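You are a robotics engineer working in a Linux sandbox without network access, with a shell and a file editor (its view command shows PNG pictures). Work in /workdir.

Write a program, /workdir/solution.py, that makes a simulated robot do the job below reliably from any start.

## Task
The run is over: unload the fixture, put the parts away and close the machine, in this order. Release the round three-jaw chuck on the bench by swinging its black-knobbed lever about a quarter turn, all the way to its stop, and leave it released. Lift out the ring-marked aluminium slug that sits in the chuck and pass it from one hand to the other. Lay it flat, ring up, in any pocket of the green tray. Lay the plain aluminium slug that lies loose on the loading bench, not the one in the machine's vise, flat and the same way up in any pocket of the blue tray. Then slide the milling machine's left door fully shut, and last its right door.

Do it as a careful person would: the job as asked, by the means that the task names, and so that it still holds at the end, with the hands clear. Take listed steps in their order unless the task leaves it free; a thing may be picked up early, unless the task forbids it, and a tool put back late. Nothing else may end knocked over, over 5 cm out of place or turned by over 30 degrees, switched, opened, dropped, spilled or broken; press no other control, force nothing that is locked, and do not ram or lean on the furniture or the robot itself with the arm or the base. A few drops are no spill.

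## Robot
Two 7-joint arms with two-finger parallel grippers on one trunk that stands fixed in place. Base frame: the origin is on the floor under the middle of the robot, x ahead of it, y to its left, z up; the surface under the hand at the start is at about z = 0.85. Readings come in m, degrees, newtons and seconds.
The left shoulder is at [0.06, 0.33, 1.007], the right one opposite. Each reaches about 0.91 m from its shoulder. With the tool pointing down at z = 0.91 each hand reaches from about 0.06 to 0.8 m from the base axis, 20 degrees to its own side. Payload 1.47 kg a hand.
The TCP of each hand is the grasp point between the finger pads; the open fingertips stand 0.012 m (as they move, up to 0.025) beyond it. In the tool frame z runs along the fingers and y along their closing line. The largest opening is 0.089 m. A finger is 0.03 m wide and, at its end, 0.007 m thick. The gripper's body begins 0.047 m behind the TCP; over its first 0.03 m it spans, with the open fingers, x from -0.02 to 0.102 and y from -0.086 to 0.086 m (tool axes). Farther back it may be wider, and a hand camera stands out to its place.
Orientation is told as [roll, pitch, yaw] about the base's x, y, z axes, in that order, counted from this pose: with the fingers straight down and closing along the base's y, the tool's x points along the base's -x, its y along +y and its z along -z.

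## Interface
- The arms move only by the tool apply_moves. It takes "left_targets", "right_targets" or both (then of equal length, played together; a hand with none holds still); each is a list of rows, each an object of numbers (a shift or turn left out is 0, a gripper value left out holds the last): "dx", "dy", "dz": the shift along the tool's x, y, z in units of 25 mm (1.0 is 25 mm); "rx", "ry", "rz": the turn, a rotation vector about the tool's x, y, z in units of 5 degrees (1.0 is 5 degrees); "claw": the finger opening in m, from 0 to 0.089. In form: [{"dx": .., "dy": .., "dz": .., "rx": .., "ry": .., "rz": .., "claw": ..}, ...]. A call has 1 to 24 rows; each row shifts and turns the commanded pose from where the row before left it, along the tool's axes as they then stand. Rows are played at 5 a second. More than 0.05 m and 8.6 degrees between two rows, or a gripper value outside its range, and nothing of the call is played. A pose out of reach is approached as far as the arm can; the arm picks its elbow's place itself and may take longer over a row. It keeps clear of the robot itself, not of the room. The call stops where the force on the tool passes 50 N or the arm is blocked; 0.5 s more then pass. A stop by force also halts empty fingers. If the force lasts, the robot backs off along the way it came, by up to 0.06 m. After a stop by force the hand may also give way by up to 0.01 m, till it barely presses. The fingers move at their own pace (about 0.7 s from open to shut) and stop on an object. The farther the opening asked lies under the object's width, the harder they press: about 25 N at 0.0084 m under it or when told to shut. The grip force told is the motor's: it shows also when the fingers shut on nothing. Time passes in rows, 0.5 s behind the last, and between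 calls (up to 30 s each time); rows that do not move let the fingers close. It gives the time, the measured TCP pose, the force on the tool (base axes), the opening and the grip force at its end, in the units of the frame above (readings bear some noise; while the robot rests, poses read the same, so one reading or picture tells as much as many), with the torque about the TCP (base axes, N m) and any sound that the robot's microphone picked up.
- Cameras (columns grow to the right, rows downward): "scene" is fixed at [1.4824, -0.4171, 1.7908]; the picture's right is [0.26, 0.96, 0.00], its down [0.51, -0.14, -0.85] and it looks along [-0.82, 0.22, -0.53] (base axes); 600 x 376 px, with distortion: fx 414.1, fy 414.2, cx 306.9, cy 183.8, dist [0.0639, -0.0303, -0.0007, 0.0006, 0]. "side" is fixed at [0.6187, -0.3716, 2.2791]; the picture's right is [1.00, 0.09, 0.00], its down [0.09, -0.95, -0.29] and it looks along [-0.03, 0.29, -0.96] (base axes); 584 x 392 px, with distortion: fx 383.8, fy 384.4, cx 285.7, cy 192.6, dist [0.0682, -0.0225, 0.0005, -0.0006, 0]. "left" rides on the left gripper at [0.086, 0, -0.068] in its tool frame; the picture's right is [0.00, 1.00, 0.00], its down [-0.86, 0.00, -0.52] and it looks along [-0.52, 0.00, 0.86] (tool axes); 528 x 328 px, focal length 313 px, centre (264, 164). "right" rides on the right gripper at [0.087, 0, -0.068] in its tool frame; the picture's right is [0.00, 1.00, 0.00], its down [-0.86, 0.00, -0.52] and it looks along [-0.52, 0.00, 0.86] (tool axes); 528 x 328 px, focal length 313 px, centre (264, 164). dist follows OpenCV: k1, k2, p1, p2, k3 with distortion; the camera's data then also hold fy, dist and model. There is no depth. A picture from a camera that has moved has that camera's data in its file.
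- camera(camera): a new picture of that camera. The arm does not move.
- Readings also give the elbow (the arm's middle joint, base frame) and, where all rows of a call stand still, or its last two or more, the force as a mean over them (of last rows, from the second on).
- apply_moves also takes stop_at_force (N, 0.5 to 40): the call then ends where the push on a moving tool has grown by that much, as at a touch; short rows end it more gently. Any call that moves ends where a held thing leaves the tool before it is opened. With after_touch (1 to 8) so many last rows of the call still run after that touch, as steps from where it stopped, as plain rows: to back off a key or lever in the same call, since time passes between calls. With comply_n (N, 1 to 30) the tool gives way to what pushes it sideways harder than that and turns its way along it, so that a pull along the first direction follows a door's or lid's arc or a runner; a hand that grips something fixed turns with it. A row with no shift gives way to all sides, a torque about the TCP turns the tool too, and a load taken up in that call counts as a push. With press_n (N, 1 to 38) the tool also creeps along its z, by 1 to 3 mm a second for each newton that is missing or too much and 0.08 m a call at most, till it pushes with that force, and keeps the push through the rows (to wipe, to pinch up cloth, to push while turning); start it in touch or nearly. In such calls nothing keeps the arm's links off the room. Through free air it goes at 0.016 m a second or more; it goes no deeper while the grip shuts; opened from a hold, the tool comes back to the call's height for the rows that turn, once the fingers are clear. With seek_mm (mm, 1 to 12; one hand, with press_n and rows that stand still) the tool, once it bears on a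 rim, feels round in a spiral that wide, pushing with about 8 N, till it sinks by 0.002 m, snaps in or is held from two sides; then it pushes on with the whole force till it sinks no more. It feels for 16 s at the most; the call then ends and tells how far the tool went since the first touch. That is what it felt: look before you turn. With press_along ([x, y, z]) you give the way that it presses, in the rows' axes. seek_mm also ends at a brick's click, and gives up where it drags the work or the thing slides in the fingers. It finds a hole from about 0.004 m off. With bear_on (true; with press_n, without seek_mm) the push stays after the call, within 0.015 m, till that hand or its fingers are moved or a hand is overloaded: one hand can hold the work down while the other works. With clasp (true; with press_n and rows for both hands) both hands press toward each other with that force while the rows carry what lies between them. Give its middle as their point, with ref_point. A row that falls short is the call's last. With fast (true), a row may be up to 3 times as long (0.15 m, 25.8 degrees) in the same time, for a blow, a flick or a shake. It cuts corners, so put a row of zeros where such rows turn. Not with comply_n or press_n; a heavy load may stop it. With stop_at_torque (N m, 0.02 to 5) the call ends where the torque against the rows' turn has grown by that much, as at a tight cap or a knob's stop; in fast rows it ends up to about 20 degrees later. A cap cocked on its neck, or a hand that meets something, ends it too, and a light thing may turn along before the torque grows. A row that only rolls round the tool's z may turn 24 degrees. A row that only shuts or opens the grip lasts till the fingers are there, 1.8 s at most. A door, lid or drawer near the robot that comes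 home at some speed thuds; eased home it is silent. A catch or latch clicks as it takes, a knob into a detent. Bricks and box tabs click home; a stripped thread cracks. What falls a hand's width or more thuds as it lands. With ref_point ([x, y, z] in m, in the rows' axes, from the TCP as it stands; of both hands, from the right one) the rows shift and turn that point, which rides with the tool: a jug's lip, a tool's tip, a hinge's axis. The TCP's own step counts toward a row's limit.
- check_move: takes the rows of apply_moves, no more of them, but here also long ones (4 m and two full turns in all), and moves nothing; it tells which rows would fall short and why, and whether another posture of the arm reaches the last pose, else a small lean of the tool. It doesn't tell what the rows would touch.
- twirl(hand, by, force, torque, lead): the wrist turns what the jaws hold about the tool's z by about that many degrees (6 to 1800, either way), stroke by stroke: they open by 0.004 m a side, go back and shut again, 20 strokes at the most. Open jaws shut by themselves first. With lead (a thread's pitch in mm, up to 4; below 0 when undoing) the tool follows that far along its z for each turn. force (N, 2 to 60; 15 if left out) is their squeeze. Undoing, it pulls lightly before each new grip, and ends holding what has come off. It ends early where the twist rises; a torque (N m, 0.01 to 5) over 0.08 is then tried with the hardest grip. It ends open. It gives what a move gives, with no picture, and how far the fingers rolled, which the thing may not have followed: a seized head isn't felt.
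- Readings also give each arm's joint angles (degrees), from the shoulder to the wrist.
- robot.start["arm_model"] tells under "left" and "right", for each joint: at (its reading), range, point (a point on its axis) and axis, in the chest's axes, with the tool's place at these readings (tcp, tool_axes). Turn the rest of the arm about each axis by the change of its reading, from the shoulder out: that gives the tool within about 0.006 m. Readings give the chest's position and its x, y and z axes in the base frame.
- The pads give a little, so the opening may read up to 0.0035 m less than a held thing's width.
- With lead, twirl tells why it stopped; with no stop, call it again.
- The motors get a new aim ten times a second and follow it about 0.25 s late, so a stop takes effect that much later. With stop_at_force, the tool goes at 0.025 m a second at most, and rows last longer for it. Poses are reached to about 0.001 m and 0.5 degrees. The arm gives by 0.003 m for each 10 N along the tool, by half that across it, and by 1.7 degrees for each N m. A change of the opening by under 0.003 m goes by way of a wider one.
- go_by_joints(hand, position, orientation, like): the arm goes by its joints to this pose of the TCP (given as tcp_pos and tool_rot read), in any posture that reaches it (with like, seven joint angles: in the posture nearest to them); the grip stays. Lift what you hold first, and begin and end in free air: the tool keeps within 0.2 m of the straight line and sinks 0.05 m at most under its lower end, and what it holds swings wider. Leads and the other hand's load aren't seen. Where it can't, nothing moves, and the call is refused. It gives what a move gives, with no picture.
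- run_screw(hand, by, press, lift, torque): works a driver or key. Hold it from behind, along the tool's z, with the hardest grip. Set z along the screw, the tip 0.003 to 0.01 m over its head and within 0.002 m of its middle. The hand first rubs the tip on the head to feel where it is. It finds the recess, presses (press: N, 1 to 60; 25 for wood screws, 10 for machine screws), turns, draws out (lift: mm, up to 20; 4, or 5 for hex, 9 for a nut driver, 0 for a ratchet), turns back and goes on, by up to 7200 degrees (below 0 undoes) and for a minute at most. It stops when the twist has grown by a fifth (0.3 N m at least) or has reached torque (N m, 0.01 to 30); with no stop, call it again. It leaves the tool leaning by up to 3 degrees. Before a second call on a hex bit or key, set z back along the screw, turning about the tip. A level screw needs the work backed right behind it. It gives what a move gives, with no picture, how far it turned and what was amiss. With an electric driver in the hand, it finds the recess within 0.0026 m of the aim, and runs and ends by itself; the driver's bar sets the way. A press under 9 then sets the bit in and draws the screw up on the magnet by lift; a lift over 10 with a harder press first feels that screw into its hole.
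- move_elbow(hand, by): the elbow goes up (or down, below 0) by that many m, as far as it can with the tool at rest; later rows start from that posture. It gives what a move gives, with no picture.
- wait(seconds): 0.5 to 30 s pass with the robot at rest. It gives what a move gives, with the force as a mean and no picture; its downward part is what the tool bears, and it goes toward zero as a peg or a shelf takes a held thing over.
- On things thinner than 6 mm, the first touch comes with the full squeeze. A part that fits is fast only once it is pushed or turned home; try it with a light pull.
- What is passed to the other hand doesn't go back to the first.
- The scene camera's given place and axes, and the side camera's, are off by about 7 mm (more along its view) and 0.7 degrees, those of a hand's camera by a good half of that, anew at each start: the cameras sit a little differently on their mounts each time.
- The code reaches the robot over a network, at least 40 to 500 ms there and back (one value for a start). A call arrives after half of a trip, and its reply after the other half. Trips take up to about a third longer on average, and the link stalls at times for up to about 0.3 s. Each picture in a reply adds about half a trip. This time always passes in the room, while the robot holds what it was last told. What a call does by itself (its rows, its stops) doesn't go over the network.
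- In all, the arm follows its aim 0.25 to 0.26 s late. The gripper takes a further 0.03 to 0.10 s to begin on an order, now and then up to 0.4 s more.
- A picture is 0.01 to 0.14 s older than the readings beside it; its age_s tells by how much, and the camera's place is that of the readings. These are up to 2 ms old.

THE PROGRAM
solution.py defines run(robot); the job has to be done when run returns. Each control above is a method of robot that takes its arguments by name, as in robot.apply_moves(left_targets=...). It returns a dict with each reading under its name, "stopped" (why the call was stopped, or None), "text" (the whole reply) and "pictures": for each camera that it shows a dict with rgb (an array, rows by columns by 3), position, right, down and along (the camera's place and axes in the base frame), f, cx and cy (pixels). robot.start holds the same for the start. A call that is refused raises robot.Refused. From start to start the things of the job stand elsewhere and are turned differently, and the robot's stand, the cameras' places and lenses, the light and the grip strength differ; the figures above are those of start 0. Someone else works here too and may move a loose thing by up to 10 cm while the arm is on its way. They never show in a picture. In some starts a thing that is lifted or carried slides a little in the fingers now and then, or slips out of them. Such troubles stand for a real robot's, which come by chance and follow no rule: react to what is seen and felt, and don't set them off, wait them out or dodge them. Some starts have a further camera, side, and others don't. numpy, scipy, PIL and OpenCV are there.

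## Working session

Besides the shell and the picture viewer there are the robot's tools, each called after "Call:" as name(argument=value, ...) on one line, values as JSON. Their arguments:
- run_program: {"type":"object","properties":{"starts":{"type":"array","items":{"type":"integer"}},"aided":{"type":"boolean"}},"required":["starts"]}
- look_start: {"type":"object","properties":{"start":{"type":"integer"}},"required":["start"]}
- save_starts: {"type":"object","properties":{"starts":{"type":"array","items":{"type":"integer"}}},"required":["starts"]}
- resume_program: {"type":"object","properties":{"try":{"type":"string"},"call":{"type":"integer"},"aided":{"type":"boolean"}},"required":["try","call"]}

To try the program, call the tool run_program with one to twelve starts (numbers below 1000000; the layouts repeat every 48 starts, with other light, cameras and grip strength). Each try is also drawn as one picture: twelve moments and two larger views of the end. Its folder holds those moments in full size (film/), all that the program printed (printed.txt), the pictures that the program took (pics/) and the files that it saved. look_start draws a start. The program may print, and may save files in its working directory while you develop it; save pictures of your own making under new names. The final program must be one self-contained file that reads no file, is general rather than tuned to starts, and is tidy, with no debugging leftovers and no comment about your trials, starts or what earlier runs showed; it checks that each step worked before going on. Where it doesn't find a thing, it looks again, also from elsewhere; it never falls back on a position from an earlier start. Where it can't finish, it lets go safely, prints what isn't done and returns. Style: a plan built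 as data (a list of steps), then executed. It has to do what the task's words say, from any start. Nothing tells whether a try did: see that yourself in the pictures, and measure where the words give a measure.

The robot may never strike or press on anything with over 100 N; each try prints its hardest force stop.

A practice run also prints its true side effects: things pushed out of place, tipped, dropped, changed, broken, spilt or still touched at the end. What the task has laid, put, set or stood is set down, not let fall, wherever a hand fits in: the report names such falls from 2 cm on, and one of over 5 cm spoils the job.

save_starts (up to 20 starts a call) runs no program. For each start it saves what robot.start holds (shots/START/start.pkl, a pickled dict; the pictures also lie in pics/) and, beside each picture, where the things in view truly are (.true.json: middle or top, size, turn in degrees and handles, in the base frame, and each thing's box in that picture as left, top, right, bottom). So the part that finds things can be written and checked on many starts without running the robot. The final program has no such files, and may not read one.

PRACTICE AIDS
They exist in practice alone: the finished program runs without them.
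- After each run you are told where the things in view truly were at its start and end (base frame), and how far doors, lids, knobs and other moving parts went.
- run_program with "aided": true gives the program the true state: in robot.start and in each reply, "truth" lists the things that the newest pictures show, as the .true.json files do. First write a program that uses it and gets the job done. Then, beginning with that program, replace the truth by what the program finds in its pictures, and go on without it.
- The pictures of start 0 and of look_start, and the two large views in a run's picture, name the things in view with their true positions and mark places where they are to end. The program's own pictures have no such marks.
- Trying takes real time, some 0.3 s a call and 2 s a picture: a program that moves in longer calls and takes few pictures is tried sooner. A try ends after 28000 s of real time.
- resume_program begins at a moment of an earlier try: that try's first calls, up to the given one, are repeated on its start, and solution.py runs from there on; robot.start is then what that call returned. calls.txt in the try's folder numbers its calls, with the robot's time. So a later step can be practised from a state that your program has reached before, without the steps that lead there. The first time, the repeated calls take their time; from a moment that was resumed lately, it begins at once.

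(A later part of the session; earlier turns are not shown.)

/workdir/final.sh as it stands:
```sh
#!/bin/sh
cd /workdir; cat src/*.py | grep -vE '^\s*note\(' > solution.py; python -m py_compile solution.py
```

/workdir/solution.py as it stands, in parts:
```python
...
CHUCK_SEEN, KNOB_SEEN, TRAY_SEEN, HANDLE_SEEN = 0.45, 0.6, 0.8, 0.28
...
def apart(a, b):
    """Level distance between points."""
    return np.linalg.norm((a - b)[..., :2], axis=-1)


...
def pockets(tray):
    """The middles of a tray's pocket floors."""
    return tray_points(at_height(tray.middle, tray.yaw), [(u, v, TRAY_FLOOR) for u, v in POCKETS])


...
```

```bash
cd /workdir && ./final.sh && wc -l solution.py && awk 'length>120{print FILENAME": "FNR": "length}' solution.py && cat src/a_head.py src/b_view.py
```

```text
1277 solution.py
solution.py: 1177: 121
"""Unload the chuck, put both slugs into their trays and shut the mill's doors.

All places come from the two hand cameras. Lengths are in metres, angles in
degrees, forces in newtons; places are in the base frame unless said otherwise.
"""
import itertools
from collections import namedtuple

import cv2
import numpy as np
from scipy.spatial.transform import Rotation

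# Sizes of the things; heights are above the floor.
BENCH, BENCH_FRONT = 0.85, 0.23
SLUG_RADIUS, SLUG_HEIGHT, SLUG_CHAMFER, RING_RADIUS = 0.029, 0.030, 0.0015, 0.014
TRAY_HALF = np.array([0.113, 0.0765])
TRAY_FLOOR, TRAY_RIM = BENCH + 0.005, BENCH + 0.018
POCKETS = [(u, v) for u in (-0.074, 0.0, 0.074) for v in (-0.0373, 0.0373)]
TRAY_HUES = {"green": (110, 160), "blue": (198, 228)}
CHUCK_PLATE_RADIUS, CHUCK_PLATE = 0.0625, BENCH + 0.053
KNOB_RADIUS, KNOB_MIDDLE = 0.011, BENCH + 0.053
HANDLE_RADIUS, HANDLE_GRIP, SHUT_HANDLE_GAP = 0.014, BENCH + 0.26, 0.061

# The least clarity at which each thing counts as seen.
SLUG_SEEN, HELD_SLUG_SEEN, RING_SEEN = 0.55, 0.65, 0.5
CHUCK_SEEN, KNOB_SEEN, TRAY_SEEN, HANDLE_SEEN = 0.45, 0.6, 0.8, 0.28

CAMERA_PLACE, CAMERA_TILT = np.array([0.0865, 0.0, -0.068]), 31  # in the tool frame

X, Y, Z = np.eye(3)


class Setback(Exception):
    """A step cannot be done."""


class Mishap(Exception):
    """Something went wrong that a new attempt at the step may put right."""


# --------------------------------------------------------------------------- geometry

def turn(axis, degrees):
    """Rotation matrix about a unit axis."""
    return Rotation.from_rotvec(np.radians(degrees) * np.asarray(axis)).as_matrix()


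def unit(vectors):
    return vectors / np.linalg.norm(vectors, axis=-1, keepdims=True)


def heading(degrees):
    """Level unit vectors at these azimuths."""
    angle = np.radians(degrees)
    return np.stack([np.cos(angle), np.sin(angle), 0 * angle], -1)


def azimuth(vector):
    return np.degrees(np.arctan2(vector[1], vector[0]))


def wrap(degrees, period=360):
    return (degrees + period / 2) % period - period / 2


def at_height(point, z):
    return np.array([point[0], point[1], z])


def apart(a, b):
    """Level distance between points."""
    return np.linalg.norm((a - b)[..., :2], axis=-1)


def aim(towards, tilt=0):
    """Tool axes with the camera on the side of an azimuth and the fingers tilted from
    straight down towards it."""
    return turn(Z, towards) @ turn(Y, -tilt) @ turn(X, 180)


def spokes(axes, count):
    """Outward and lengthwise directions round circles with these axes."""
    first = unit(np.cross(axes, [0.48, 0.36, 0.001]))
    first, second = first[..., None, :], np.cross(axes, first)[..., None, :]
    angles = np.linspace(0, 2 * np.pi, count, endpoint=False)[:, None]
    return (np.cos(angles) * first + np.sin(angles) * second,
            np.cos(angles) * second - np.sin(angles) * first)


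def grid(*axes):
    """All combinations of the values along each axis, one a row."""
    return np.stack(np.meshgrid(*axes, indexing="ij"), -1).reshape(-1, len(axes))


def around(middle, reach, step):
    """A grid of rows about the middle row."""
    return middle + grid(*[np.arange(-r, r + s / 2, s) for r, s in zip(reach, step)])


def best_fit(score, middle, reach, step):
    """The row of numbers with the highest score: on a grid first, then ever finer."""
    rows = around(np.asarray(middle, float), reach, step)
    step = np.where(np.asarray(reach) > 0, step, 0.0)
    moves = np.unique(grid(*[(-s, 0, s) for s in step]), axis=0)
    for scale in (0.5, 0.5, 0.5, 0.25, 0.25, 0.25, 0.12, 0.12, 0):
        values = np.concatenate([score(rows[i:i + 2000]) for i in range(0, len(rows), 2000)])
        best = rows[values.argmax()]
        rows = best + scale * moves
    return best, values.max()


# --------------------------------------------------------------------------- pictures

def fingertip(opening):
    """How far the fingertips stand beyond the TCP at this opening."""
    return np.sqrt(0.055 ** 2 - (opening / 2 - 0.009) ** 2) - 0.030


def sample(image, pixels):
    """Image values at places given as (..., 2), zero outside."""
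    flat = (pixels.reshape(-1, 2) - 0.5).astype(np.float32)
    count = len(flat)
    flat = np.pad(flat, ((0, -count % 1024), (0, 0))).reshape(-1, 1024, 2)
    values = cv2.remap(image, flat, None, cv2.INTER_LINEAR).reshape(flat.size // 2, -1)
    return values[:count].reshape(pixels.shape[:-1] + image.shape[2:])


def tally(values, seen):
    """The sum of the values in sight and how many are in sight, along the last axis."""
    return np.array([(values * seen).sum(-1), seen.sum(-1)])


def colour_cast(picture):
    """A camera's colour cast, from a picture that shows mostly the grey bench."""
    rgb = np.asarray(picture["rgb"], np.float32).reshape(-1, 3) + 1
    return np.median(rgb / rgb.mean(1, keepdims=True), axis=0)


def uncoloured(rgb):
    """Where an image is neither dark nor coloured, like the bench and bare metal."""
    grey = rgb.mean(2)
    return (grey > 55) & (np.ptp(rgb, axis=2) < 0.3 * grey)


def slopes(image):
    """Change of an image per pixel, to the right and downward."""
    smooth = cv2.GaussianBlur(image, (0, 0), 0.7)
    return np.dstack([cv2.Sobel(smooth, cv2.CV_32F, 1, 0), cv2.Sobel(smooth, cv2.CV_32F, 0, 1)]) / 8


class View:
    """A hand camera's picture with the pose it was taken from."""

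    def __init__(self, picture, tcp, tool, opening, mount, cast):
        self.tcp, self.tool, self.opening = tcp, tool, opening
        axes = np.array([picture["right"], picture["down"], picture["along"]], float).T
        self.origin = tcp + tool @ CAMERA_PLACE + axes @ mount[:3]
        self.axes = axes @ turn(Z, mount[3])
        self.focal, self.centre = picture["f"], np.array([picture["cx"], picture["cy"]])
        rgb = np.asarray(picture["rgb"], np.float32) / np.float32(cast)
        self.rgb = rgb * (120 / np.median(rgb.mean(2)))
        self.grey = self.rgb.mean(2)
        self.slopes = slopes(self.grey)
        self.clear = np.ones_like(self.grey)
        self.clear[[0, -1]] = self.clear[:, [0, -1]] = 0
        half, tip = opening / 2, fingertip(opening)
        for side in (-1, 1):
            for x, y, z in ((0.0155, (0, 0.0075), (0, -0.05)), (0.011, (0, 0.013), (-0.005, -0.05)),
                            (0.016, (0, 0.04), (-0.034, -0.06))):
                self.hide(tcp + grid((-x, x), side * (half + np.array(y)), tip + np.array(z)) @ tool.T)

    def project(self, points):
        local = (points - self.origin) @ self.axes
        return self.centre + self.focal * local[..., :2] / np.maximum(local[..., 2:], 0.01)

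    def spanned(self, points):
        """The part of the picture that these points span, as a mask."""
        hull = cv2.convexHull(self.project(points).astype(np.int32))
        return cv2.polylines(cv2.fillConvexPoly(np.zeros(self.grey.shape, np.uint8), hull, 1), [hull], True, 1, 5)

    def hide(self, points):
        """Leave out the part of the picture that these points span."""
        self.clear[self.spanned(points) > 0] = 0

    def erase(self, points):
        """Paint over the part that these points span with the colours round it."""
        rgb = np.clip(self.rgb, 0, 255).astype(np.uint8)
        self.rgb = cv2.inpaint(rgb, self.spanned(points), 5, cv2.INPAINT_TELEA).astype(np.float32)

    def values(self, image, points):
        """Image values where these points appear, and how far each is in sight."""
        pixels = self.project(points)
        return sample(image, pixels), sample(self.clear, pixels)

    def crossing(self, points, outwards, along, field=None):
        """Slope of the picture across and along an outline, and how far it is in sight."""
        pixels = self.project(points)
        tangent = self.project(points + 0.001 * along) - pixels
        tangent /= np.linalg.norm(tangent, axis=-1, keepdims=True) + 1e-9
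        normal = tangent[..., ::-1] * (1, -1)
        out = self.project(points + 0.001 * outwards) - pixels
        normal *= np.sign((normal * out).sum(-1, keepdims=True))
        slope = sample(self.slopes if field is None else field, pixels)
        return (slope * normal).sum(-1), (slope * tangent).sum(-1), sample(self.clear, pixels)

    def edges(self, points, outwards, along):
        """How clearly each point lies on an edge that runs that way, and how far it is in sight."""
        across, lengthwise, seen = self.crossing(points, outwards, along)
        power = across ** 2
        return power ** 1.15 / (power + 8 * lengthwise ** 2 + 2) / 2, seen

    def edged(self, points, outwards, along):
        """How many of the points lie on an edge that runs that way, however faint, and how many are in sight."""
        across, lengthwise, seen = self.crossing(points, outwards, along)
        return tally((across ** 2 - lengthwise ** 2) / (across ** 2 + lengthwise ** 2 + 1.5), seen)


def finger_outline(opening):
    """Points on the fingers' outline as their camera sees it, with the outward and the
    lengthwise direction at each, in the tool frame."""
    half, tip = opening / 2, fingertip(opening)
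    lines = [((0.0140, half + 0.0025, tip), (0.0140, half + 0.0060, tip), Z),
             ((0.0090, half, tip - 0.0005), (-0.0090, half, tip - 0.0005), Z),
             ((-0.0150, half, tip - 0.0060), (-0.0150, half, tip - 0.0180), -X),
             ((0.0150, half + 0.0071, tip - 0.0030), (0.0150, half + 0.0071, tip - 0.0100), Y)]
    rows = [(point * flip, out * flip, (np.subtract(b, a)) * flip * 100)
            for flip in (np.array([1, 1, 1]), np.array([1, -1, 1]))
            for a, b, out in lines for point in np.linspace(a, b, 8)]
    return np.array(rows).transpose(1, 0, 2)


def fit_mount(views):
    """How a camera sits on its mount (a shift along its own axes, and its roll), judged by
    where it shows the fingers."""
    def score(rows):
        total = 0
        for view in views:
            points, outwards, along = finger_outline(view.opening) @ view.tool.T
            points = points + view.tcp - (rows[:, :3] @ view.axes.T)[:, None]
            points -= np.radians(rows[:, 3, None, None]) * np.cross(view.axes[:, 2], points - view.origin)
            total = total + np.sqrt(np.maximum(view.crossing(points, outwards, along)[0], 0)).mean(1)
        return total / len(views)

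    rough, _ = best_fit(score, np.zeros(4), (0.010, 0.010, 0.018, 0), (0.001, 0.001, 0.0015, 1))
    return best_fit(score, rough, (0.001, 0.001, 0.002, 1.2), (0.0005, 0.0005, 0.0005, 0.3))[0]
```

```bash
cd /workdir && cat src/f_job.py
```

```text
# --------------------------------------------------------------------------- the job

ATTEMPTS = 10
TILTS = (-35, 68)  # between these the hand's body stays off the bench
# The slug's middle in the tool frame, for each way of gripping it.
SHALLOW_GRIP = np.array([0, 0, 0.021])    # leaves the fingertips above a tray's rim
DEEP_GRIP = np.array([-0.006, 0, 0.012])  # keeps the fingers off the chuck's jaws
SIDE_GRIP = np.array([-0.001, 0, 0.012])
# The open hand as discs across the tool's z (x, y, z, radius): fingertips, knuckles, body and wrist.
HAND = np.array([(0, side * y, z, radius) for side in (-1, 1)
                 for y, z, radius in ((0.048, 0.012, 0.015), (0.068, -0.022, 0.015), (0.06, -0.05, 0.025))]
                + [(0, 0, z, 0.045) for z in (-0.08, -0.13, -0.18, -0.23)] + [(*CAMERA_PLACE, 0.025)])
# Places to work at and to look from, for the left arm; the right arm mirrors them.
WORK_SPOTS = grid(np.arange(0.32, 0.72, 0.01), np.arange(-0.12, 0.36, 0.01), [0.0])
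LOOKOUTS = grid((0.38, 0.62), (-0.15, 0.15, 0.42), [0.0])
DOOR_LOOKOUTS = ((0.58, 0.38), (0.53, 0.33), (0.55, 0.44), (0.58, 0.22), (0.54, 0.14), (0.58, 0.1))


class Part:
    """A slug of the job, with the place where it is believed to be."""

    def __init__(self, name, ringed):
        self.name, self.ringed, self.place = name, ringed, None


def cheapest(options, feasible, what):
    """Of options that each begin with their cost, the rest of the cheapest feasible one."""
    for _, *option in sorted(options, key=lambda option: option[0]):
        if feasible(*option):
            return option
    raise Setback(f"there is no {what} within reach")


def grip_place(middle, tool, offset):
    """Where the TCP has a slug at this offset in the hand, or higher where the fingers would touch the bench."""
    tcp = middle - tool @ offset
    lowest = tcp[2] + fingertip(2 * SLUG_RADIUS) * tool[2, 2] - 0.015 * abs(tool[2, 0])
    return tcp + max(BENCH + 0.006 - lowest, 0) * Z


class Job:
    def __init__(self, robot):
        self.readings = dict(robot.start)
        self.arms = {side: Arm(robot, side, self.readings) for side in ("left", "right")}
        self.parts = {"ring-marked": Part("ring-marked slug", True), "plain": Part("plain slug", False)}
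        self.room = Room()
        self.chuck, self.clamped, self.seam = None, None, None
        self.trays, self.handles = {}, {}
        self.snags = []  # slug places and hand azimuths at which a grip has failed

    # ----- looking

    def survey(self):
        """Learn how the cameras sit, and get a first idea of where things are."""
        views = []
        shots = {arm: [arm.picture()] for arm in self.arms.values()}
        for arm in self.arms.values():
            arm.park()
            shots[arm].append(arm.picture())
            arm.mount = fit_mount([arm.view(shot) for shot in shots[arm]])
            views += [arm.view(shot) for shot in shots[arm]]
        for view in views:
            self.room.update(view)
        self.chuck = find_chuck(views)
        self.trays = {colour: find_tray(views, colour) for colour in TRAY_HUES}
        plain = find_slug(views, self.room, apart(self.room.places, self.chuck.middle) > 0.1)
        self.parts["plain"].place = plain.middle
        note("survey", self.chuck, self.trays, plain)

    def look_down(self, arm, place):
        view = arm.look_down(place)
        self.room.update(view)
        return view

    def sightings(self, arm, name, near, find, least):
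        """Each sighting of a thing from straight above: first where it is expected, then from elsewhere."""
        for place in [near, *sorted(LOOKOUTS * (1, arm.sign, 1), key=lambda lookout: apart(lookout, near))]:
            view = self.look_down(arm, place)
            found = find(view)
            note("search", name, found)
            if found.clarity > least and apart(found.middle, place) > 0.06:
                view = self.look_down(arm, found.middle)
                found = find(view)
                note("search again", name, found)
            if found.clarity > least:
                yield found, view
        raise Mishap(f"the {name} is nowhere to be seen")

    def shows_ring(self, arm, slug, view):
        """Whether a slug's face bears the ring; against glare, a second look is taken from above."""
        note("ring", ring_clarity(view, slug))
        return ring_clarity(view, slug) > RING_SEEN or ring_clarity(arm.look_down(slug.middle), slug) > RING_SEEN

    # ----- chuck

    def release_chuck(self, side):
        """Swing the lever by its knob, loosely held, until its stop is felt."""
        arm = self.arms[side]
        self.chuck, view = next(self.sightings(arm, "chuck", self.chuck.middle,
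                                               lambda view: find_chuck([view]), CHUCK_SEEN))
        pivot = self.parts["ring-marked"].place = self.chuck.middle

        def locate_knob(view):
            place, contrast = find_knob(view, self.chuck)
            note("knob", place, contrast)
            if contrast < KNOB_SEEN:
                place, contrast = find_knob(arm.look_down((place + pivot) / 2), self.chuck)
            if contrast < KNOB_SEEN:
                raise Mishap("the lever's knob is not to be seen")
            return place

        knob = locate_knob(view)
        midway = arm.outward(pivot) + 45
        lead = midway + wrap(azimuth(knob - pivot) - midway, 180)
        arm.travel(at_height(knob, CARRY_HEIGHT), aim(lead))
        knob = locate_knob(arm.look())
        start, radius = azimuth(knob - pivot), apart(knob, pivot)
        self.clamped = start if self.clamped is None else self.clamped

        def arc(*angles):
            return [(at_height(pivot + radius * heading(start - angle), KNOB_MIDDLE + 0.012), aim(lead - angle))
                    for angle in angles]

        arm.go(at_height(knob, CARRY_HEIGHT), aim(lead))
        arm.claw(0.05)
        arm.go(*arc(0)[0], stop_at_force=8)
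        arm.claw(2 * KNOB_RADIUS + 0.005)
        stopped = (arm.move(*arc(*range(5, 81, 5)), stop_at_force=20)
                   or arm.move(*arc(*np.arange(81, 115, 1.5)), stop_at_force=12))
        felt = azimuth(arm.tcp - pivot)
        arm.claw(0.05)
        arm.withdraw()
        seen = azimuth(locate_knob(arm.look()) - pivot)
        note("swing", wrap(self.clamped - felt), wrap(self.clamped - seen), stopped)
        if not stopped or wrap(self.clamped - seen) < 75 or abs(wrap(seen - felt)) > 6:
            raise Mishap("the lever is not at its stop")

    # ----- taking and laying slugs

    def crowding(self, tcps, tool):
        """How far the low parts of an open hand would stand over things on the bench."""
        points, radii = tcps[..., None, :] + HAND[:, :3] @ tool.T, HAND[:, 3]
        heights = points[..., 2] - radii * np.hypot(*tool[:2, 2]) - BENCH
        return (self.room.lack(points, radii + 0.005) * np.clip((0.08 - heights) / 0.06, 0, 1)).max(-1)

    def locate(self, arm, part):
        """Find a slug from above and make sure of it from close by; tell also whether it is upside down."""
        other, = (each.place for each in self.parts.values() if each is not part)
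        mirages = []

        def find(view):
            area = Map(view.origin[:2], (0.24, 0.24))
            wanted = area.places[..., 0] > BENCH_FRONT
            for place in mirages:
                wanted &= apart(area.places, place) > 0.025
            slug = find_slug([view], area, wanted & (apart(area.places, other) > 0.045))
            berth = min(0.13, apart(part.place, other) / 2)  # the other slug may have been moved this far
            if apart(slug.middle, other) < berth and slug_near([view], other).clarity < SLUG_SEEN:
                return find_slug([view], area, wanted & (apart(area.places, other) > berth))
            return slug

        for rough, above in self.sightings(arm, part.name, part.place, find, SLUG_SEEN):
            tools = [aim(arm.outward(rough.middle), tilt) for tilt in (0, -15, 15, 30, 45)]
            hovers = [(rank, rough.middle + 0.11 * tool[:, 2] / tool[2, 2], tool) for rank, tool in enumerate(tools)]
            arm.travel(*cheapest(hovers, arm.reaches, f"place above the {part.name}"))
            close = arm.look()
            slug = slug_near([above, close], rough.middle, [rough])
            note("located", part.name, slug)
            if slug.clarity > SLUG_SEEN and apart(slug.middle, other) > SLUG_RADIUS:
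                part.place = slug.middle
                above.erase(slug_outline(slug.middle, slug.axis, 0.005))
                self.room.update(above)
                if slug.axis[2] < 0.5:  # on its side: the outward face is the one that setting it down brings up
                    return slug._replace(axis=slug.axis * np.sign(slug.axis @ (slug.middle - arm.shoulder))), False
                return slug, part.ringed and not self.shows_ring(arm, slug, close)
            mirages.append(rough.middle)

    def choose_grip(self, arm, slug):
        """A hand pose across a slug's diameter: as square to it as can be, clear of other things."""
        seated = np.linalg.norm(slug.middle - self.chuck.middle) < 0.008
        outward, options = arm.outward(slug.middle), []
        for aside, tilt in grid(np.arange(-90, 91, 5), np.arange(TILTS[0], TILTS[1] - 5, 5)):
            towards = outward + aside
            tool = aim(towards, tilt)
            down = -slug.axis @ tool
            if abs(down[1]) > 0.1 or seated and abs(wrap(towards - self.chuck.jaw, 120)) > 2.5:
                continue
            swivel = np.degrees(np.arctan2(down[0], down[2]))
            tcp = grip_place(slug.middle, tool, DEEP_GRIP if seated or abs(swivel) > 10 else SHALLOW_GRIP)
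            snagged = sum(apart(place, slug.middle) < 0.015 and abs(wrap(towards - failed, 180)) < 35
                          for place, failed in self.snags)
            awkward = min(abs(swivel), 30) / 5 + abs(aside) / 90 + abs(tilt) / 100
            cost = awkward + self.crowding(tcp, tool) / 0.005 + 4 * snagged
            options.append((cost, tcp, tool, towards, swivel))
        return cheapest(options, lambda tcp, tool, *_: arm.reaches(tcp, tool) and arm.reaches(tcp + 0.06 * Z, tool),
                        "way to grip the slug")

    def take(self, arm, part):
        """Pick a slug up so that it hangs level and the right way up under an upright hand."""
        slug, upside_down = self.locate(arm, part)
        tcp, tool, towards, swivel = self.choose_grip(arm, slug)
        note("grip", tcp, towards - arm.outward(tcp), swivel, self.crowding(tcp, tool))
        arm.travel(at_height(tcp, max(CARRY_HEIGHT, tcp[2] + 0.06)), tool)
        self.snags.append((slug.middle, towards))
        arm.go(tcp, tool, stop_at_force=6)
        arm.pick(part, swivel)
        self.snags.pop()
        arm.go(tcp + 0.02 * Z, tool, stop_at_force=15)
        arm.rise()
        arm.look_at_load()
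        if abs(arm.swivel) > 12:
            raise Mishap(f"the {part.name} has to be set down and gripped anew")
        if upside_down:
            self.tip_over(arm)
            raise Mishap(f"the {part.name} lay upside down and has to be turned over")

    def tip_over(self, arm):
        """Stand the held slug on its side and grip it there anew, so that setting it down turns it over."""
        part = arm.load
        for tilt, next_tilt, swivel in ((-arm.swivel, -20, 20), (TILTS[1], 0, -90)):
            self.touch_down(arm, tilt, next_tilt)
            tool = aim(arm.facing, next_tilt)
            arm.release()
            arm.go(grip_place(part.place, tool, SIDE_GRIP), tool, stop_at_force=12)
            arm.pick(part, swivel)

    def touch_down(self, arm, tilt, next_tilt):
        """Bring the held slug down on bare bench close by with the hand at a tilt, where it can be
        gripped again at the next."""
        here = arm.load.place
        spots, options = WORK_SPOTS * (1, arm.sign, 1) + (BENCH + SLUG_RADIUS) * Z, []
        for towards in (arm.facing, *(arm.outward(here) + np.array([0, -75, 75]))):
            tool = aim(towards, tilt)
            tcps = spots - tool @ arm.offset
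            lack = self.room.lack(spots, 0.055) + self.crowding(tcps, tool)
            costs = abs(wrap(towards - arm.facing)) / 1000 + apart(spots, here) + 10 * lack
            options += zip(costs, spots, tcps, itertools.repeat(tool))
        _, tcp, tool = cheapest(options, lambda spot, tcp, tool: arm.reaches(spot, aim(arm.outward(spot), next_tilt))
                                and arm.reaches(tcp, tool), "bare spot for the slug")
        note("set down", tcp, tilt)
        if apart(tcp, arm.tcp) < 0.03 and np.allclose(tool, arm.tool, atol=0.2):
            arm.go(at_height(tcp, arm.tcp[2]), tool)
        else:
            arm.rise()
            arm.travel(at_height(tcp, CARRY_HEIGHT), tool)
        if not arm.lower(BENCH):
            raise Mishap("no bench was felt under the slug")

    def clear_hands(self):
        """Park the hands, an empty one first; what they hold is set down."""
        for arm in sorted(self.arms.values(), key=lambda arm: arm.holding):
            if arm.holding:
                self.touch_down(arm, np.clip(-arm.swivel, *TILTS), 0)
            if not arm.parked:
                arm.withdraw()
            arm.park()

    def meeting_place(self, giver, taker, near):
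        """A bare spot that both hands reach, the frame in which the slug is offered there,
        and the pose in which the other hand waits to take it from the side."""
        spots, options = WORK_SPOTS[WORK_SPOTS[:, 1] < 0.125] + (BENCH + 0.07) * Z, []
        for yaw in (-25, -15, -5, 5):
            frame = turn(Z, yaw * giver.sign) @ turn(X, -30 * giver.sign)
            taking = frame @ aim(98 * giver.sign, 100)
            lack = np.max([self.room.lack(spots - behind * taking[:, 2], need)
                           for behind, need in ((0, 0.09), (0.075, 0.08), (0.14, 0.06))], axis=0)
            options += [(cost, spot, frame, spot - 0.12 * taking[:, 2] + 0.03 * Z, taking)
                        for cost, spot in zip(lack + 0.05 * apart(spots, near), spots)
                        if apart(spot, taker.shoulder) < 0.69]

        def feasible(spot, frame, waiting, taking):
            return (taker.reaches(spot + 0.015 * X, aim(taker.outward(spot)))
                    and giver.posture(*giver.bearing(spot + 0.015 * X, frame)) is not None
                    and taker.reaches(waiting, taking) and taker.reaches(spot, taking))

        return cheapest(options, feasible, "place to pass the slug")

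    def pass_slug(self, name, giving, taking):
        """Lift a slug with one hand and give it to the other, low over bare bench."""
        part, giver, taker = self.parts[name], self.arms[giving], self.arms[taking]
        between = np.array([0.62, 0.05 * taker.sign, 0])
        self.look_down(giver, between)
        self.take(giver, part)
        spot, frame, waiting, tool = self.meeting_place(giver, taker, between)
        note("spot", spot, azimuth(frame[:, 0]), self.room.lack(spot, 0.1))
        level = turn(Z, azimuth(frame[:, 0]))
        before = [(gap, *giver.bearing(spot + gap * heading(105 * giver.sign) + 0.04 * Z, level))
                  for gap in np.arange(0.06, 0.3, 0.01)]
        giver.travel(*cheapest(before, lambda tcp, tool: giver.reaches(tcp + 0.015 * X, tool), "way to the other hand"))
        taker.travel(waiting, tool)
        taker.claw(0.08)
        giver.go(*giver.bearing(spot, frame), step=0.02)
        giver.look_at_load()
        tcp = part.place - tool @ SIDE_GRIP
        taker.go(tcp - 0.06 * tool[:, 2], tool)
        taker.go(tcp, tool, stop_at_force=5)
        taker.pick(part, -100)
        giver.release()
        if not taker.holding:
            raise Mishap(f"the {taker.side} hand did not keep the {part.name}")

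    def stow(self, name, side, colour):
        """Lay a slug into the nearest pocket of a tray, and see that it lies there."""
        part, arm = self.parts[name], self.arms[side]
        tray, above = next(self.sightings(arm, f"{colour} tray", self.trays[colour].middle,
                                          lambda view: find_tray([view], colour), TRAY_SEEN))
        self.trays[colour] = tray
        self.take(arm, part)
        index, floor = cheapest([(apart(floor, part.place), index, floor) for index, floor in enumerate(pockets(tray))],
                                lambda _, floor: arm.reaches(floor + 0.03 * Z, aim(arm.outward(floor))), "pocket")
        frame = turn(Z, arm.outward(floor))
        tcp, tool = arm.bearing(floor - 0.03 * frame[:, 0], frame)
        arm.travel(at_height(tcp, CARRY_HEIGHT), tool)
        tray = fit_tray([above, arm.look_at_load()], colour, tray.middle, tray.yaw)
        note("tray", tray)
        if tray.clarity < TRAY_SEEN:
            raise Mishap(f"the {colour} tray is no longer where it was seen")
        seat = pockets(tray)[index] + SLUG_HEIGHT / 2 * Z
        arm.go(*arm.bearing(seat + 0.03 * Z, frame), step=0.02)
        arm.look_at_load()
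        arm.go(*arm.bearing(seat + 0.02 * Z, frame), stop_at_force=6)
        touched = arm.lower(arm.tcp[2] - 0.035)
        arm.look_at_load()
        note("depth", part.place - seat)
        if not touched or part.place[2] - seat[2] > 0.008:
            raise Mishap(f"the {part.name} does not sink into the pocket")
        arm.withdraw()
        view = arm.look()
        slug = slug_near([view], seat)
        ring_as_asked = not part.ringed or self.shows_ring(arm, slug, view)
        view.hide(slug_outline(slug.middle, slug.axis))
        tray = fit_tray([above, view], colour, tray.middle, tray.yaw)
        note("stowed", slug, slug.middle - seat, tray)
        flat = slug.clarity > SLUG_SEEN and slug.axis[2] == 1 and abs(slug.middle[2] - seat[2]) < 0.006
        if not (flat and ring_as_asked and tray.clarity > TRAY_SEEN and apart(slug.middle, pockets(tray)[index]) < 0.01):
            raise Mishap(f"the {part.name} does not lie as it should")

    # ----- doors

    def locate_handle(self, arm):
        """Look for a door's handle from place after place, until two sightings agree."""
        sightings = []
        for x, y in DOOR_LOOKOUTS:
            poses = [(np.array([x, (y + 0.18 * aside) * arm.sign, 1.2]), aim(-20 * aside * arm.sign, 100))
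                     for aside in (-1, 0, 1)]
            views = []
            for pose in poses:
                arm.go(*pose, step=0.04)
                views.append(arm.look())
            arm.go(*poses[0], step=0.04)
            place, clarity = find_handle(views, (0.88, y * arm.sign), (0.12, 0.2))
            note("handle", place, clarity)
            if clarity > HANDLE_SEEN and (self.seam is None or (place[1] - self.seam) * arm.sign > 0):
                for earlier in sightings:
                    if apart(earlier, place) < 0.015:
                        arm.park()
                        return (earlier + place) / 2
                sightings.append(place)
        raise Setback(f"the handle of the {arm.side} door is nowhere to be seen")

    def find_doors(self):
        """Find both handles; the doors meet midway between them."""
        self.handles = {side: self.locate_handle(arm) for side, arm in self.arms.items()}
        self.seam = np.mean([handle[1] for handle in self.handles.values()])

    def shut_door(self, side):
        """Slide a door by its handle, loosely held, until its stop is felt where the doors meet."""
        arm = self.arms[side]
        handle = self.handles.pop(side) if side in self.handles else self.locate_handle(arm)
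        inward = -arm.sign * Y
        shut = np.array([handle[0], self.seam, handle[2]]) - SHUT_HANDLE_GAP / 2 * inward

        def pose(place, back=0.0):
            tool = aim(arm.outward(place), 80)
            return place - (0.007 + back) * tool[:, 2], tool

        arm.travel(*pose(handle, 0.14))
        arm.command("move_elbow", hand=side, by=0.3)
        arm.claw(0.065)
        arm.go(*pose(handle, 0.05))
        arm.go(*pose(handle), stop_at_force=8)
        arm.grip("door handle", HANDLE_RADIUS)
        arm.claw(2 * HANDLE_RADIUS + 0.006)
        way = np.linspace(handle, shut - 0.012 * inward, 5)[1:]
        stopped = (any(arm.move(pose(place), step=0.025, stop_at_force=30) for place in way)
                   or arm.move(pose(shut + 0.04 * inward), step=0.003, stop_at_force=12))
        arm.grip("door handle", HANDLE_RADIUS)
        reached = self.handles[side] = at_height(arm.tcp + 0.007 * arm.tool[:, 2], HANDLE_GRIP)
        note("door", side, reached - shut, stopped, arm.read("wrist_force"))
        arm.withdraw()
        arm.go(*pose(reached, 0.2))
        if not stopped or (shut - reached) @ inward > 0.012:
            raise Mishap(f"the {side} door is not fully shut")


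PLAN = [
    ("look the bench over", Job.survey, ()),
    ("release the chuck", Job.release_chuck, ("left",)),
    ("pass the ring-marked slug from hand to hand", Job.pass_slug, ("ring-marked", "left", "right")),
    ("lay the ring-marked slug in the green tray", Job.stow, ("ring-marked", "right", "green")),
    ("lay the plain slug in the blue tray", Job.stow, ("plain", "left", "blue")),
    ("find the door handles", Job.find_doors, ()),
    ("shut the left door", Job.shut_door, ("left",)),
    ("shut the right door", Job.shut_door, ("right",)),
]


def run(robot):
    job = Job(robot)
    to_do = list(PLAN)

    def persist(action, recover=lambda: None):
        """Do an action; after a mishap, recover and do it again."""
        for _ in range(ATTEMPTS):
            try:
                return action()
            except (Mishap, robot.Refused) as mishap:
                trouble = str(mishap)
            print(f"Trying again: {trouble}.")
            recover()
        raise Setback(trouble)

    def clear_hands():
        persist(job.clear_hands)

    try:
        for _, step, arguments in PLAN:
            persist(lambda: step(job, *arguments), clear_hands)
            to_do.pop(0)
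            clear_hands()
        print("The job is done.")
    except Setback as reason:
        print(f"Stopped: {reason}. Not done: {'; '.join(name for name, _, _ in to_do) or 'clear the hands'}.")
        try:
            clear_hands()
        except Setback as reason:
            print(f"The hands are not clear: {reason}.")
```

```bash
cd /workdir && python - <<'E'
from dev.ed import sub
sub('src/f_job.py', """        if not (flat and ring_as_asked and tray.clarity > TRAY_SEEN and apart(slug.middle, pockets(tray)[index]) < 0.01):
""", """        pocketed = tray.clarity > TRAY_SEEN and apart(slug.middle, pockets(tray)[index]) < 0.01
        if not (flat and pocketed and ring_as_asked):
""")
E
./final.sh; awk 'length>120{print FILENAME": "FNR": "length}' solution.py; cat src/e_arm.py
```

```text
# --------------------------------------------------------------------------- arms

WIDE_OPEN = 0.088
CARRY_HEIGHT = BENCH + 0.125  # of the TCP; a held slug then clears what lies on the bench
TOOL_AT_ZERO = np.diag([-1.0, 1.0, -1.0])


class Arm:
    """One arm: its readings, its kinematics, its moves and its camera."""

    def __init__(self, robot, side, readings):
        self.robot, self.side, self.readings = robot, side, readings
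        self.sign = 1 if side == "left" else -1
        self.home = np.array([0.37, 0.34 * self.sign, 1.22]), aim(0, CAMERA_TILT)
        self.squeezing = False
        self.load, self.offset, self.swivel = None, np.zeros(3), 0.0  # the held part and its pose in the hand
        self.mount, self.cast = np.zeros(4), colour_cast(robot.start["pictures"][side])
        model = robot.start["arm_model"][side]
        chest, origin = np.array(robot.start["chest axes"]).T, np.array(robot.start["chest position"])
        self.model_joints, self.limits = np.array(model["at"]), np.array(model["range"], float)
        self.joint_points = np.array(model["point"]) @ chest.T + origin
        self.joint_axes = np.array(model["axis"]) @ chest.T
        self.model_tcp = chest @ model["tcp"] + origin
        self.model_tool = chest @ np.array(model["tool_axes"]).T
        self.shoulder = self.joint_points[0]

    # ----- readings

    def read(self, name):
        return np.array(self.readings[f"{self.side}_{name}"], float)

    @property
    def tcp(self):
        return self.read("tcp_pos")

    @property
    def tool(self):
        return Rotation.from_euler("xyz", self.read("tool_rot"), degrees=True).as_matrix() @ TOOL_AT_ZERO

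    @property
    def facing(self):
        """The azimuth on the camera's side of the hand."""
        return azimuth(self.tool[:, 1]) + 90

    @property
    def opening(self):
        return float(self.read("gripper_width"))

    @property
    def holding(self):
        return self.load is not None and self.pinches(SLUG_RADIUS)

    @property
    def parked(self):
        return np.linalg.norm(self.tcp - self.home[0]) < 0.01

    def pinches(self, radius):
        return abs(self.opening - 2 * radius) < 0.005

    # ----- kinematics

    def outward(self, place):
        """The azimuth from the shoulder to a place."""
        return azimuth(place - self.shoulder)

    def forward(self, joints):
        """TCP, tool axes, and each joint's point and axis at these joint angles."""
        turns = Rotation.from_rotvec(self.joint_axes * np.radians(joints - self.model_joints)[:, None]).as_matrix()
        spin, shift, points, axes = np.eye(3), np.zeros(3), [], []
        for matrix, point, axis in zip(turns, self.joint_points, self.joint_axes):
            points.append(spin @ point + shift)
            axes.append(spin @ axis)
            shift, spin = shift + spin @ (point - matrix @ point), spin @ matrix
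        return spin @ self.model_tcp + shift, spin @ self.model_tool, np.array(points), np.array(axes)

    def posture(self, tcp, tool):
        """Joint angles that reach a pose with the elbow up and a little bent, the forearm rolled
        by less than a quarter turn and the wrist well above the bench, or None."""
        low, high = self.limits[:, 0] + 5, self.limits[:, 1] - 5
        low[3], low[4], high[4] = 32, -95, 95
        for wrist in (60, -40):
            joints = np.array([-self.sign * self.outward(tcp), 20, 0, 90, 0, wrist, 0])
            for _ in range(30):
                place, axes, points, directions = self.forward(joints)
                error = np.r_[tcp - place, 0.3 * Rotation.from_matrix(tool @ axes.T).as_rotvec()]
                if np.linalg.norm(error) < 0.0005:
                    return joints if points[5, 2] > BENCH + 0.12 else None
                jacobian = np.vstack([np.cross(directions, place - points).T, 0.3 * directions.T])
                jacobian[:, 2] = 0
                change = jacobian.T @ np.linalg.solve(jacobian @ jacobian.T + 2e-4 * np.eye(6), error)
                joints = np.clip(joints + np.degrees(change) * min(1, 0.4 / np.abs(change).max()), low, high)
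        return None

    def reaches(self, tcp, tool):
        """Whether the arm reaches a pose near the bench, and the same at carrying height."""
        return all(self.posture(place, tool) is not None
                   for place in (at_height(tcp, max(tcp[2], CARRY_HEIGHT)), tcp))

    def bearing(self, middle, frame):
        """The pose that has the held slug at a place, upright in a frame whose x is the camera's side."""
        tool = frame @ aim(0, -self.swivel)
        return middle - tool @ self.offset, tool

    # ----- moves

    def command(self, control, **arguments):
        """Call a control of the robot and keep track of the load; tell why it was stopped, if it was."""
        self.readings.update(getattr(self.robot, control)(**arguments))
        if self.holding:
            self.load.place = self.tcp + self.tool @ self.offset
        elif self.load:
            lost, self.load = self.load, None
            lost.place = (lost.place + self.tcp) / 2
            raise Mishap(f"the {lost.name} left the {self.side} hand")
        return self.readings["stopped"]

    def move(self, *poses, step=0.03, **options):
        """Straight lines through poses (TCP, tool axes); tell whether they were stopped."""
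        rows, (tcp, tool) = [], (self.tcp, self.tool)
        for goal, goal_tool in poses:
            spin = Rotation.from_matrix(tool.T @ goal_tool).as_rotvec()
            count = int(np.ceil(max(np.linalg.norm(goal - tcp) / step, np.degrees(np.linalg.norm(spin)) / 8, 1)))
            for index in range(count):
                axes = tool @ Rotation.from_rotvec(spin * index / count).as_matrix()
                numbers = np.r_[axes.T @ (goal - tcp) / 0.025, np.degrees(spin) / 5] / count
                rows.append(dict(zip(("dx", "dy", "dz", "rx", "ry", "rz"), numbers.tolist())))
            tcp, tool = goal, goal_tool
        return any(self.command("apply_moves", **{f"{self.side}_targets": rows[first:first + 24]}, **options)
                   for first in range(0, len(rows), 24))

    def go(self, tcp, tool, **options):
        """A straight move that has to arrive."""
        if self.move((tcp, tool), **options):
            raise Mishap(f"the {self.side} hand was stopped on its way")
        if np.linalg.norm(self.tcp - tcp) > 0.012:
            raise Mishap(f"the {self.side} hand fell short")

    def lower(self, z):
        """Slowly down towards this height until something is touched; tell whether it was."""
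        return self.move((at_height(self.tcp, z), self.tool), step=0.0035, stop_at_force=4)

    def rise(self):
        if self.tcp[2] < CARRY_HEIGHT - 0.005:
            self.move((at_height(self.tcp, CARRY_HEIGHT), self.tool), step=0.02)

    def travel(self, tcp, tool, splits=3):
        """Through free air by the joints, in hops that stay close to the straight line; where the
        joints find no way, along the line itself."""
        goal, start, here = self.posture(tcp, tool), self.read("joint angles"), self.tcp
        if goal is None:
            raise Mishap(f"the {self.side} hand cannot reach {np.round(tcp, 2)}")
        shares = np.linspace(0, 1, 9)[:, None]
        path = np.array([self.forward(joints)[0] for joints in start + shares * (goal - start)])
        bulge = np.linalg.norm(path - (here + shares * (tcp - here)), axis=1).max()
        if splits and (bulge > (0.025 if self.load else 0.06) or path[:, 2].min() < min(here[2], tcp[2]) - 0.012):
            half = Rotation.from_rotvec(Rotation.from_matrix(self.tool.T @ tool).as_rotvec() / 2).as_matrix()
            if self.posture((here + tcp) / 2, self.tool @ half) is not None:
                self.travel((here + tcp) / 2, self.tool @ half, splits - 1)
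                return self.travel(tcp, tool, splits - 1)
        angles = Rotation.from_matrix(tool @ TOOL_AT_ZERO).as_euler("xyz", degrees=True)
        try:
            if self.command("go_by_joints", hand=self.side, position=tcp.tolist(), orientation=angles.tolist(),
                            like=goal.tolist()):
                raise Mishap(f"the {self.side} hand was stopped on its way")
        except self.robot.Refused:
            self.go(tcp, tool)

    def withdraw(self):
        """Let go and back out the way the fingers point."""
        self.release()
        if self.move((self.tcp - 0.06 * self.tool[:, 2], self.tool), stop_at_force=12):
            raise Mishap(f"the {self.side} hand was stopped while backing out")
        self.rise()

    def park(self):
        if not self.parked:
            self.travel(*self.home)

    # ----- fingers

    def claw(self, opening):
        self.squeezing = opening == 0
        if abs(self.opening - opening) > 0.002:
            self.command("apply_moves", **{f"{self.side}_targets": [{"claw": min(opening, WIDE_OPEN)}]})

    def grip(self, name, radius):
        """Shut the fingers on a round thing."""
        self.claw(0)
        if not self.pinches(radius):
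            raise Mishap(f"the {self.side} hand did not get hold of the {name}")

    def pick(self, part, swivel):
        """Shut the fingers on a slug, which has swivelled so far about their closing line."""
        self.grip(part.name, SLUG_RADIUS)
        self.load, self.offset, self.swivel = part, (part.place - self.tcp) @ self.tool * (1, 0, 1), swivel

    def release(self):
        self.load = None
        if self.squeezing:
            self.claw(self.opening + 0.014)

    # ----- camera

    def picture(self):
        """A new picture with the latest pose, as View takes them."""
        return self.robot.camera(camera=self.side)["pictures"][self.side], self.tcp, self.tool, self.opening

    def view(self, shot):
        return View(*shot, self.mount, self.cast)

    def look(self):
        return self.view(self.picture())

    def look_down(self, place):
        """Take a picture from straight above a place, or as near to that as is in easy reach."""
        towards = self.outward(place)
        spot = self.shoulder + np.clip(apart(place, self.shoulder), 0.25, 0.72) * heading(towards)
        tool = aim(towards, CAMERA_TILT)
        self.travel(at_height(spot, BENCH + 0.32) - tool @ CAMERA_PLACE, tool)
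        self.claw(WIDE_OPEN)
        return self.look()

    def look_at_load(self):
        """Measure how the slug lies in the fingers; give the view with the slug left out."""
        view = self.look()
        offset, swivel, clarity = fit_held_slug(view, self.offset, self.swivel)
        note("held", self.tcp + self.tool @ offset, "offset", offset, swivel, clarity)
        if clarity < HELD_SLUG_SEEN:
            raise Mishap(f"the {self.load.name} cannot be made out in the {self.side} hand")
        self.offset, self.swivel, self.load.place = offset, swivel, self.tcp + self.tool @ offset
        view.hide(slug_outline(self.load.place, self.tool @ turn(Y, swivel) @ Z))
        return view
```

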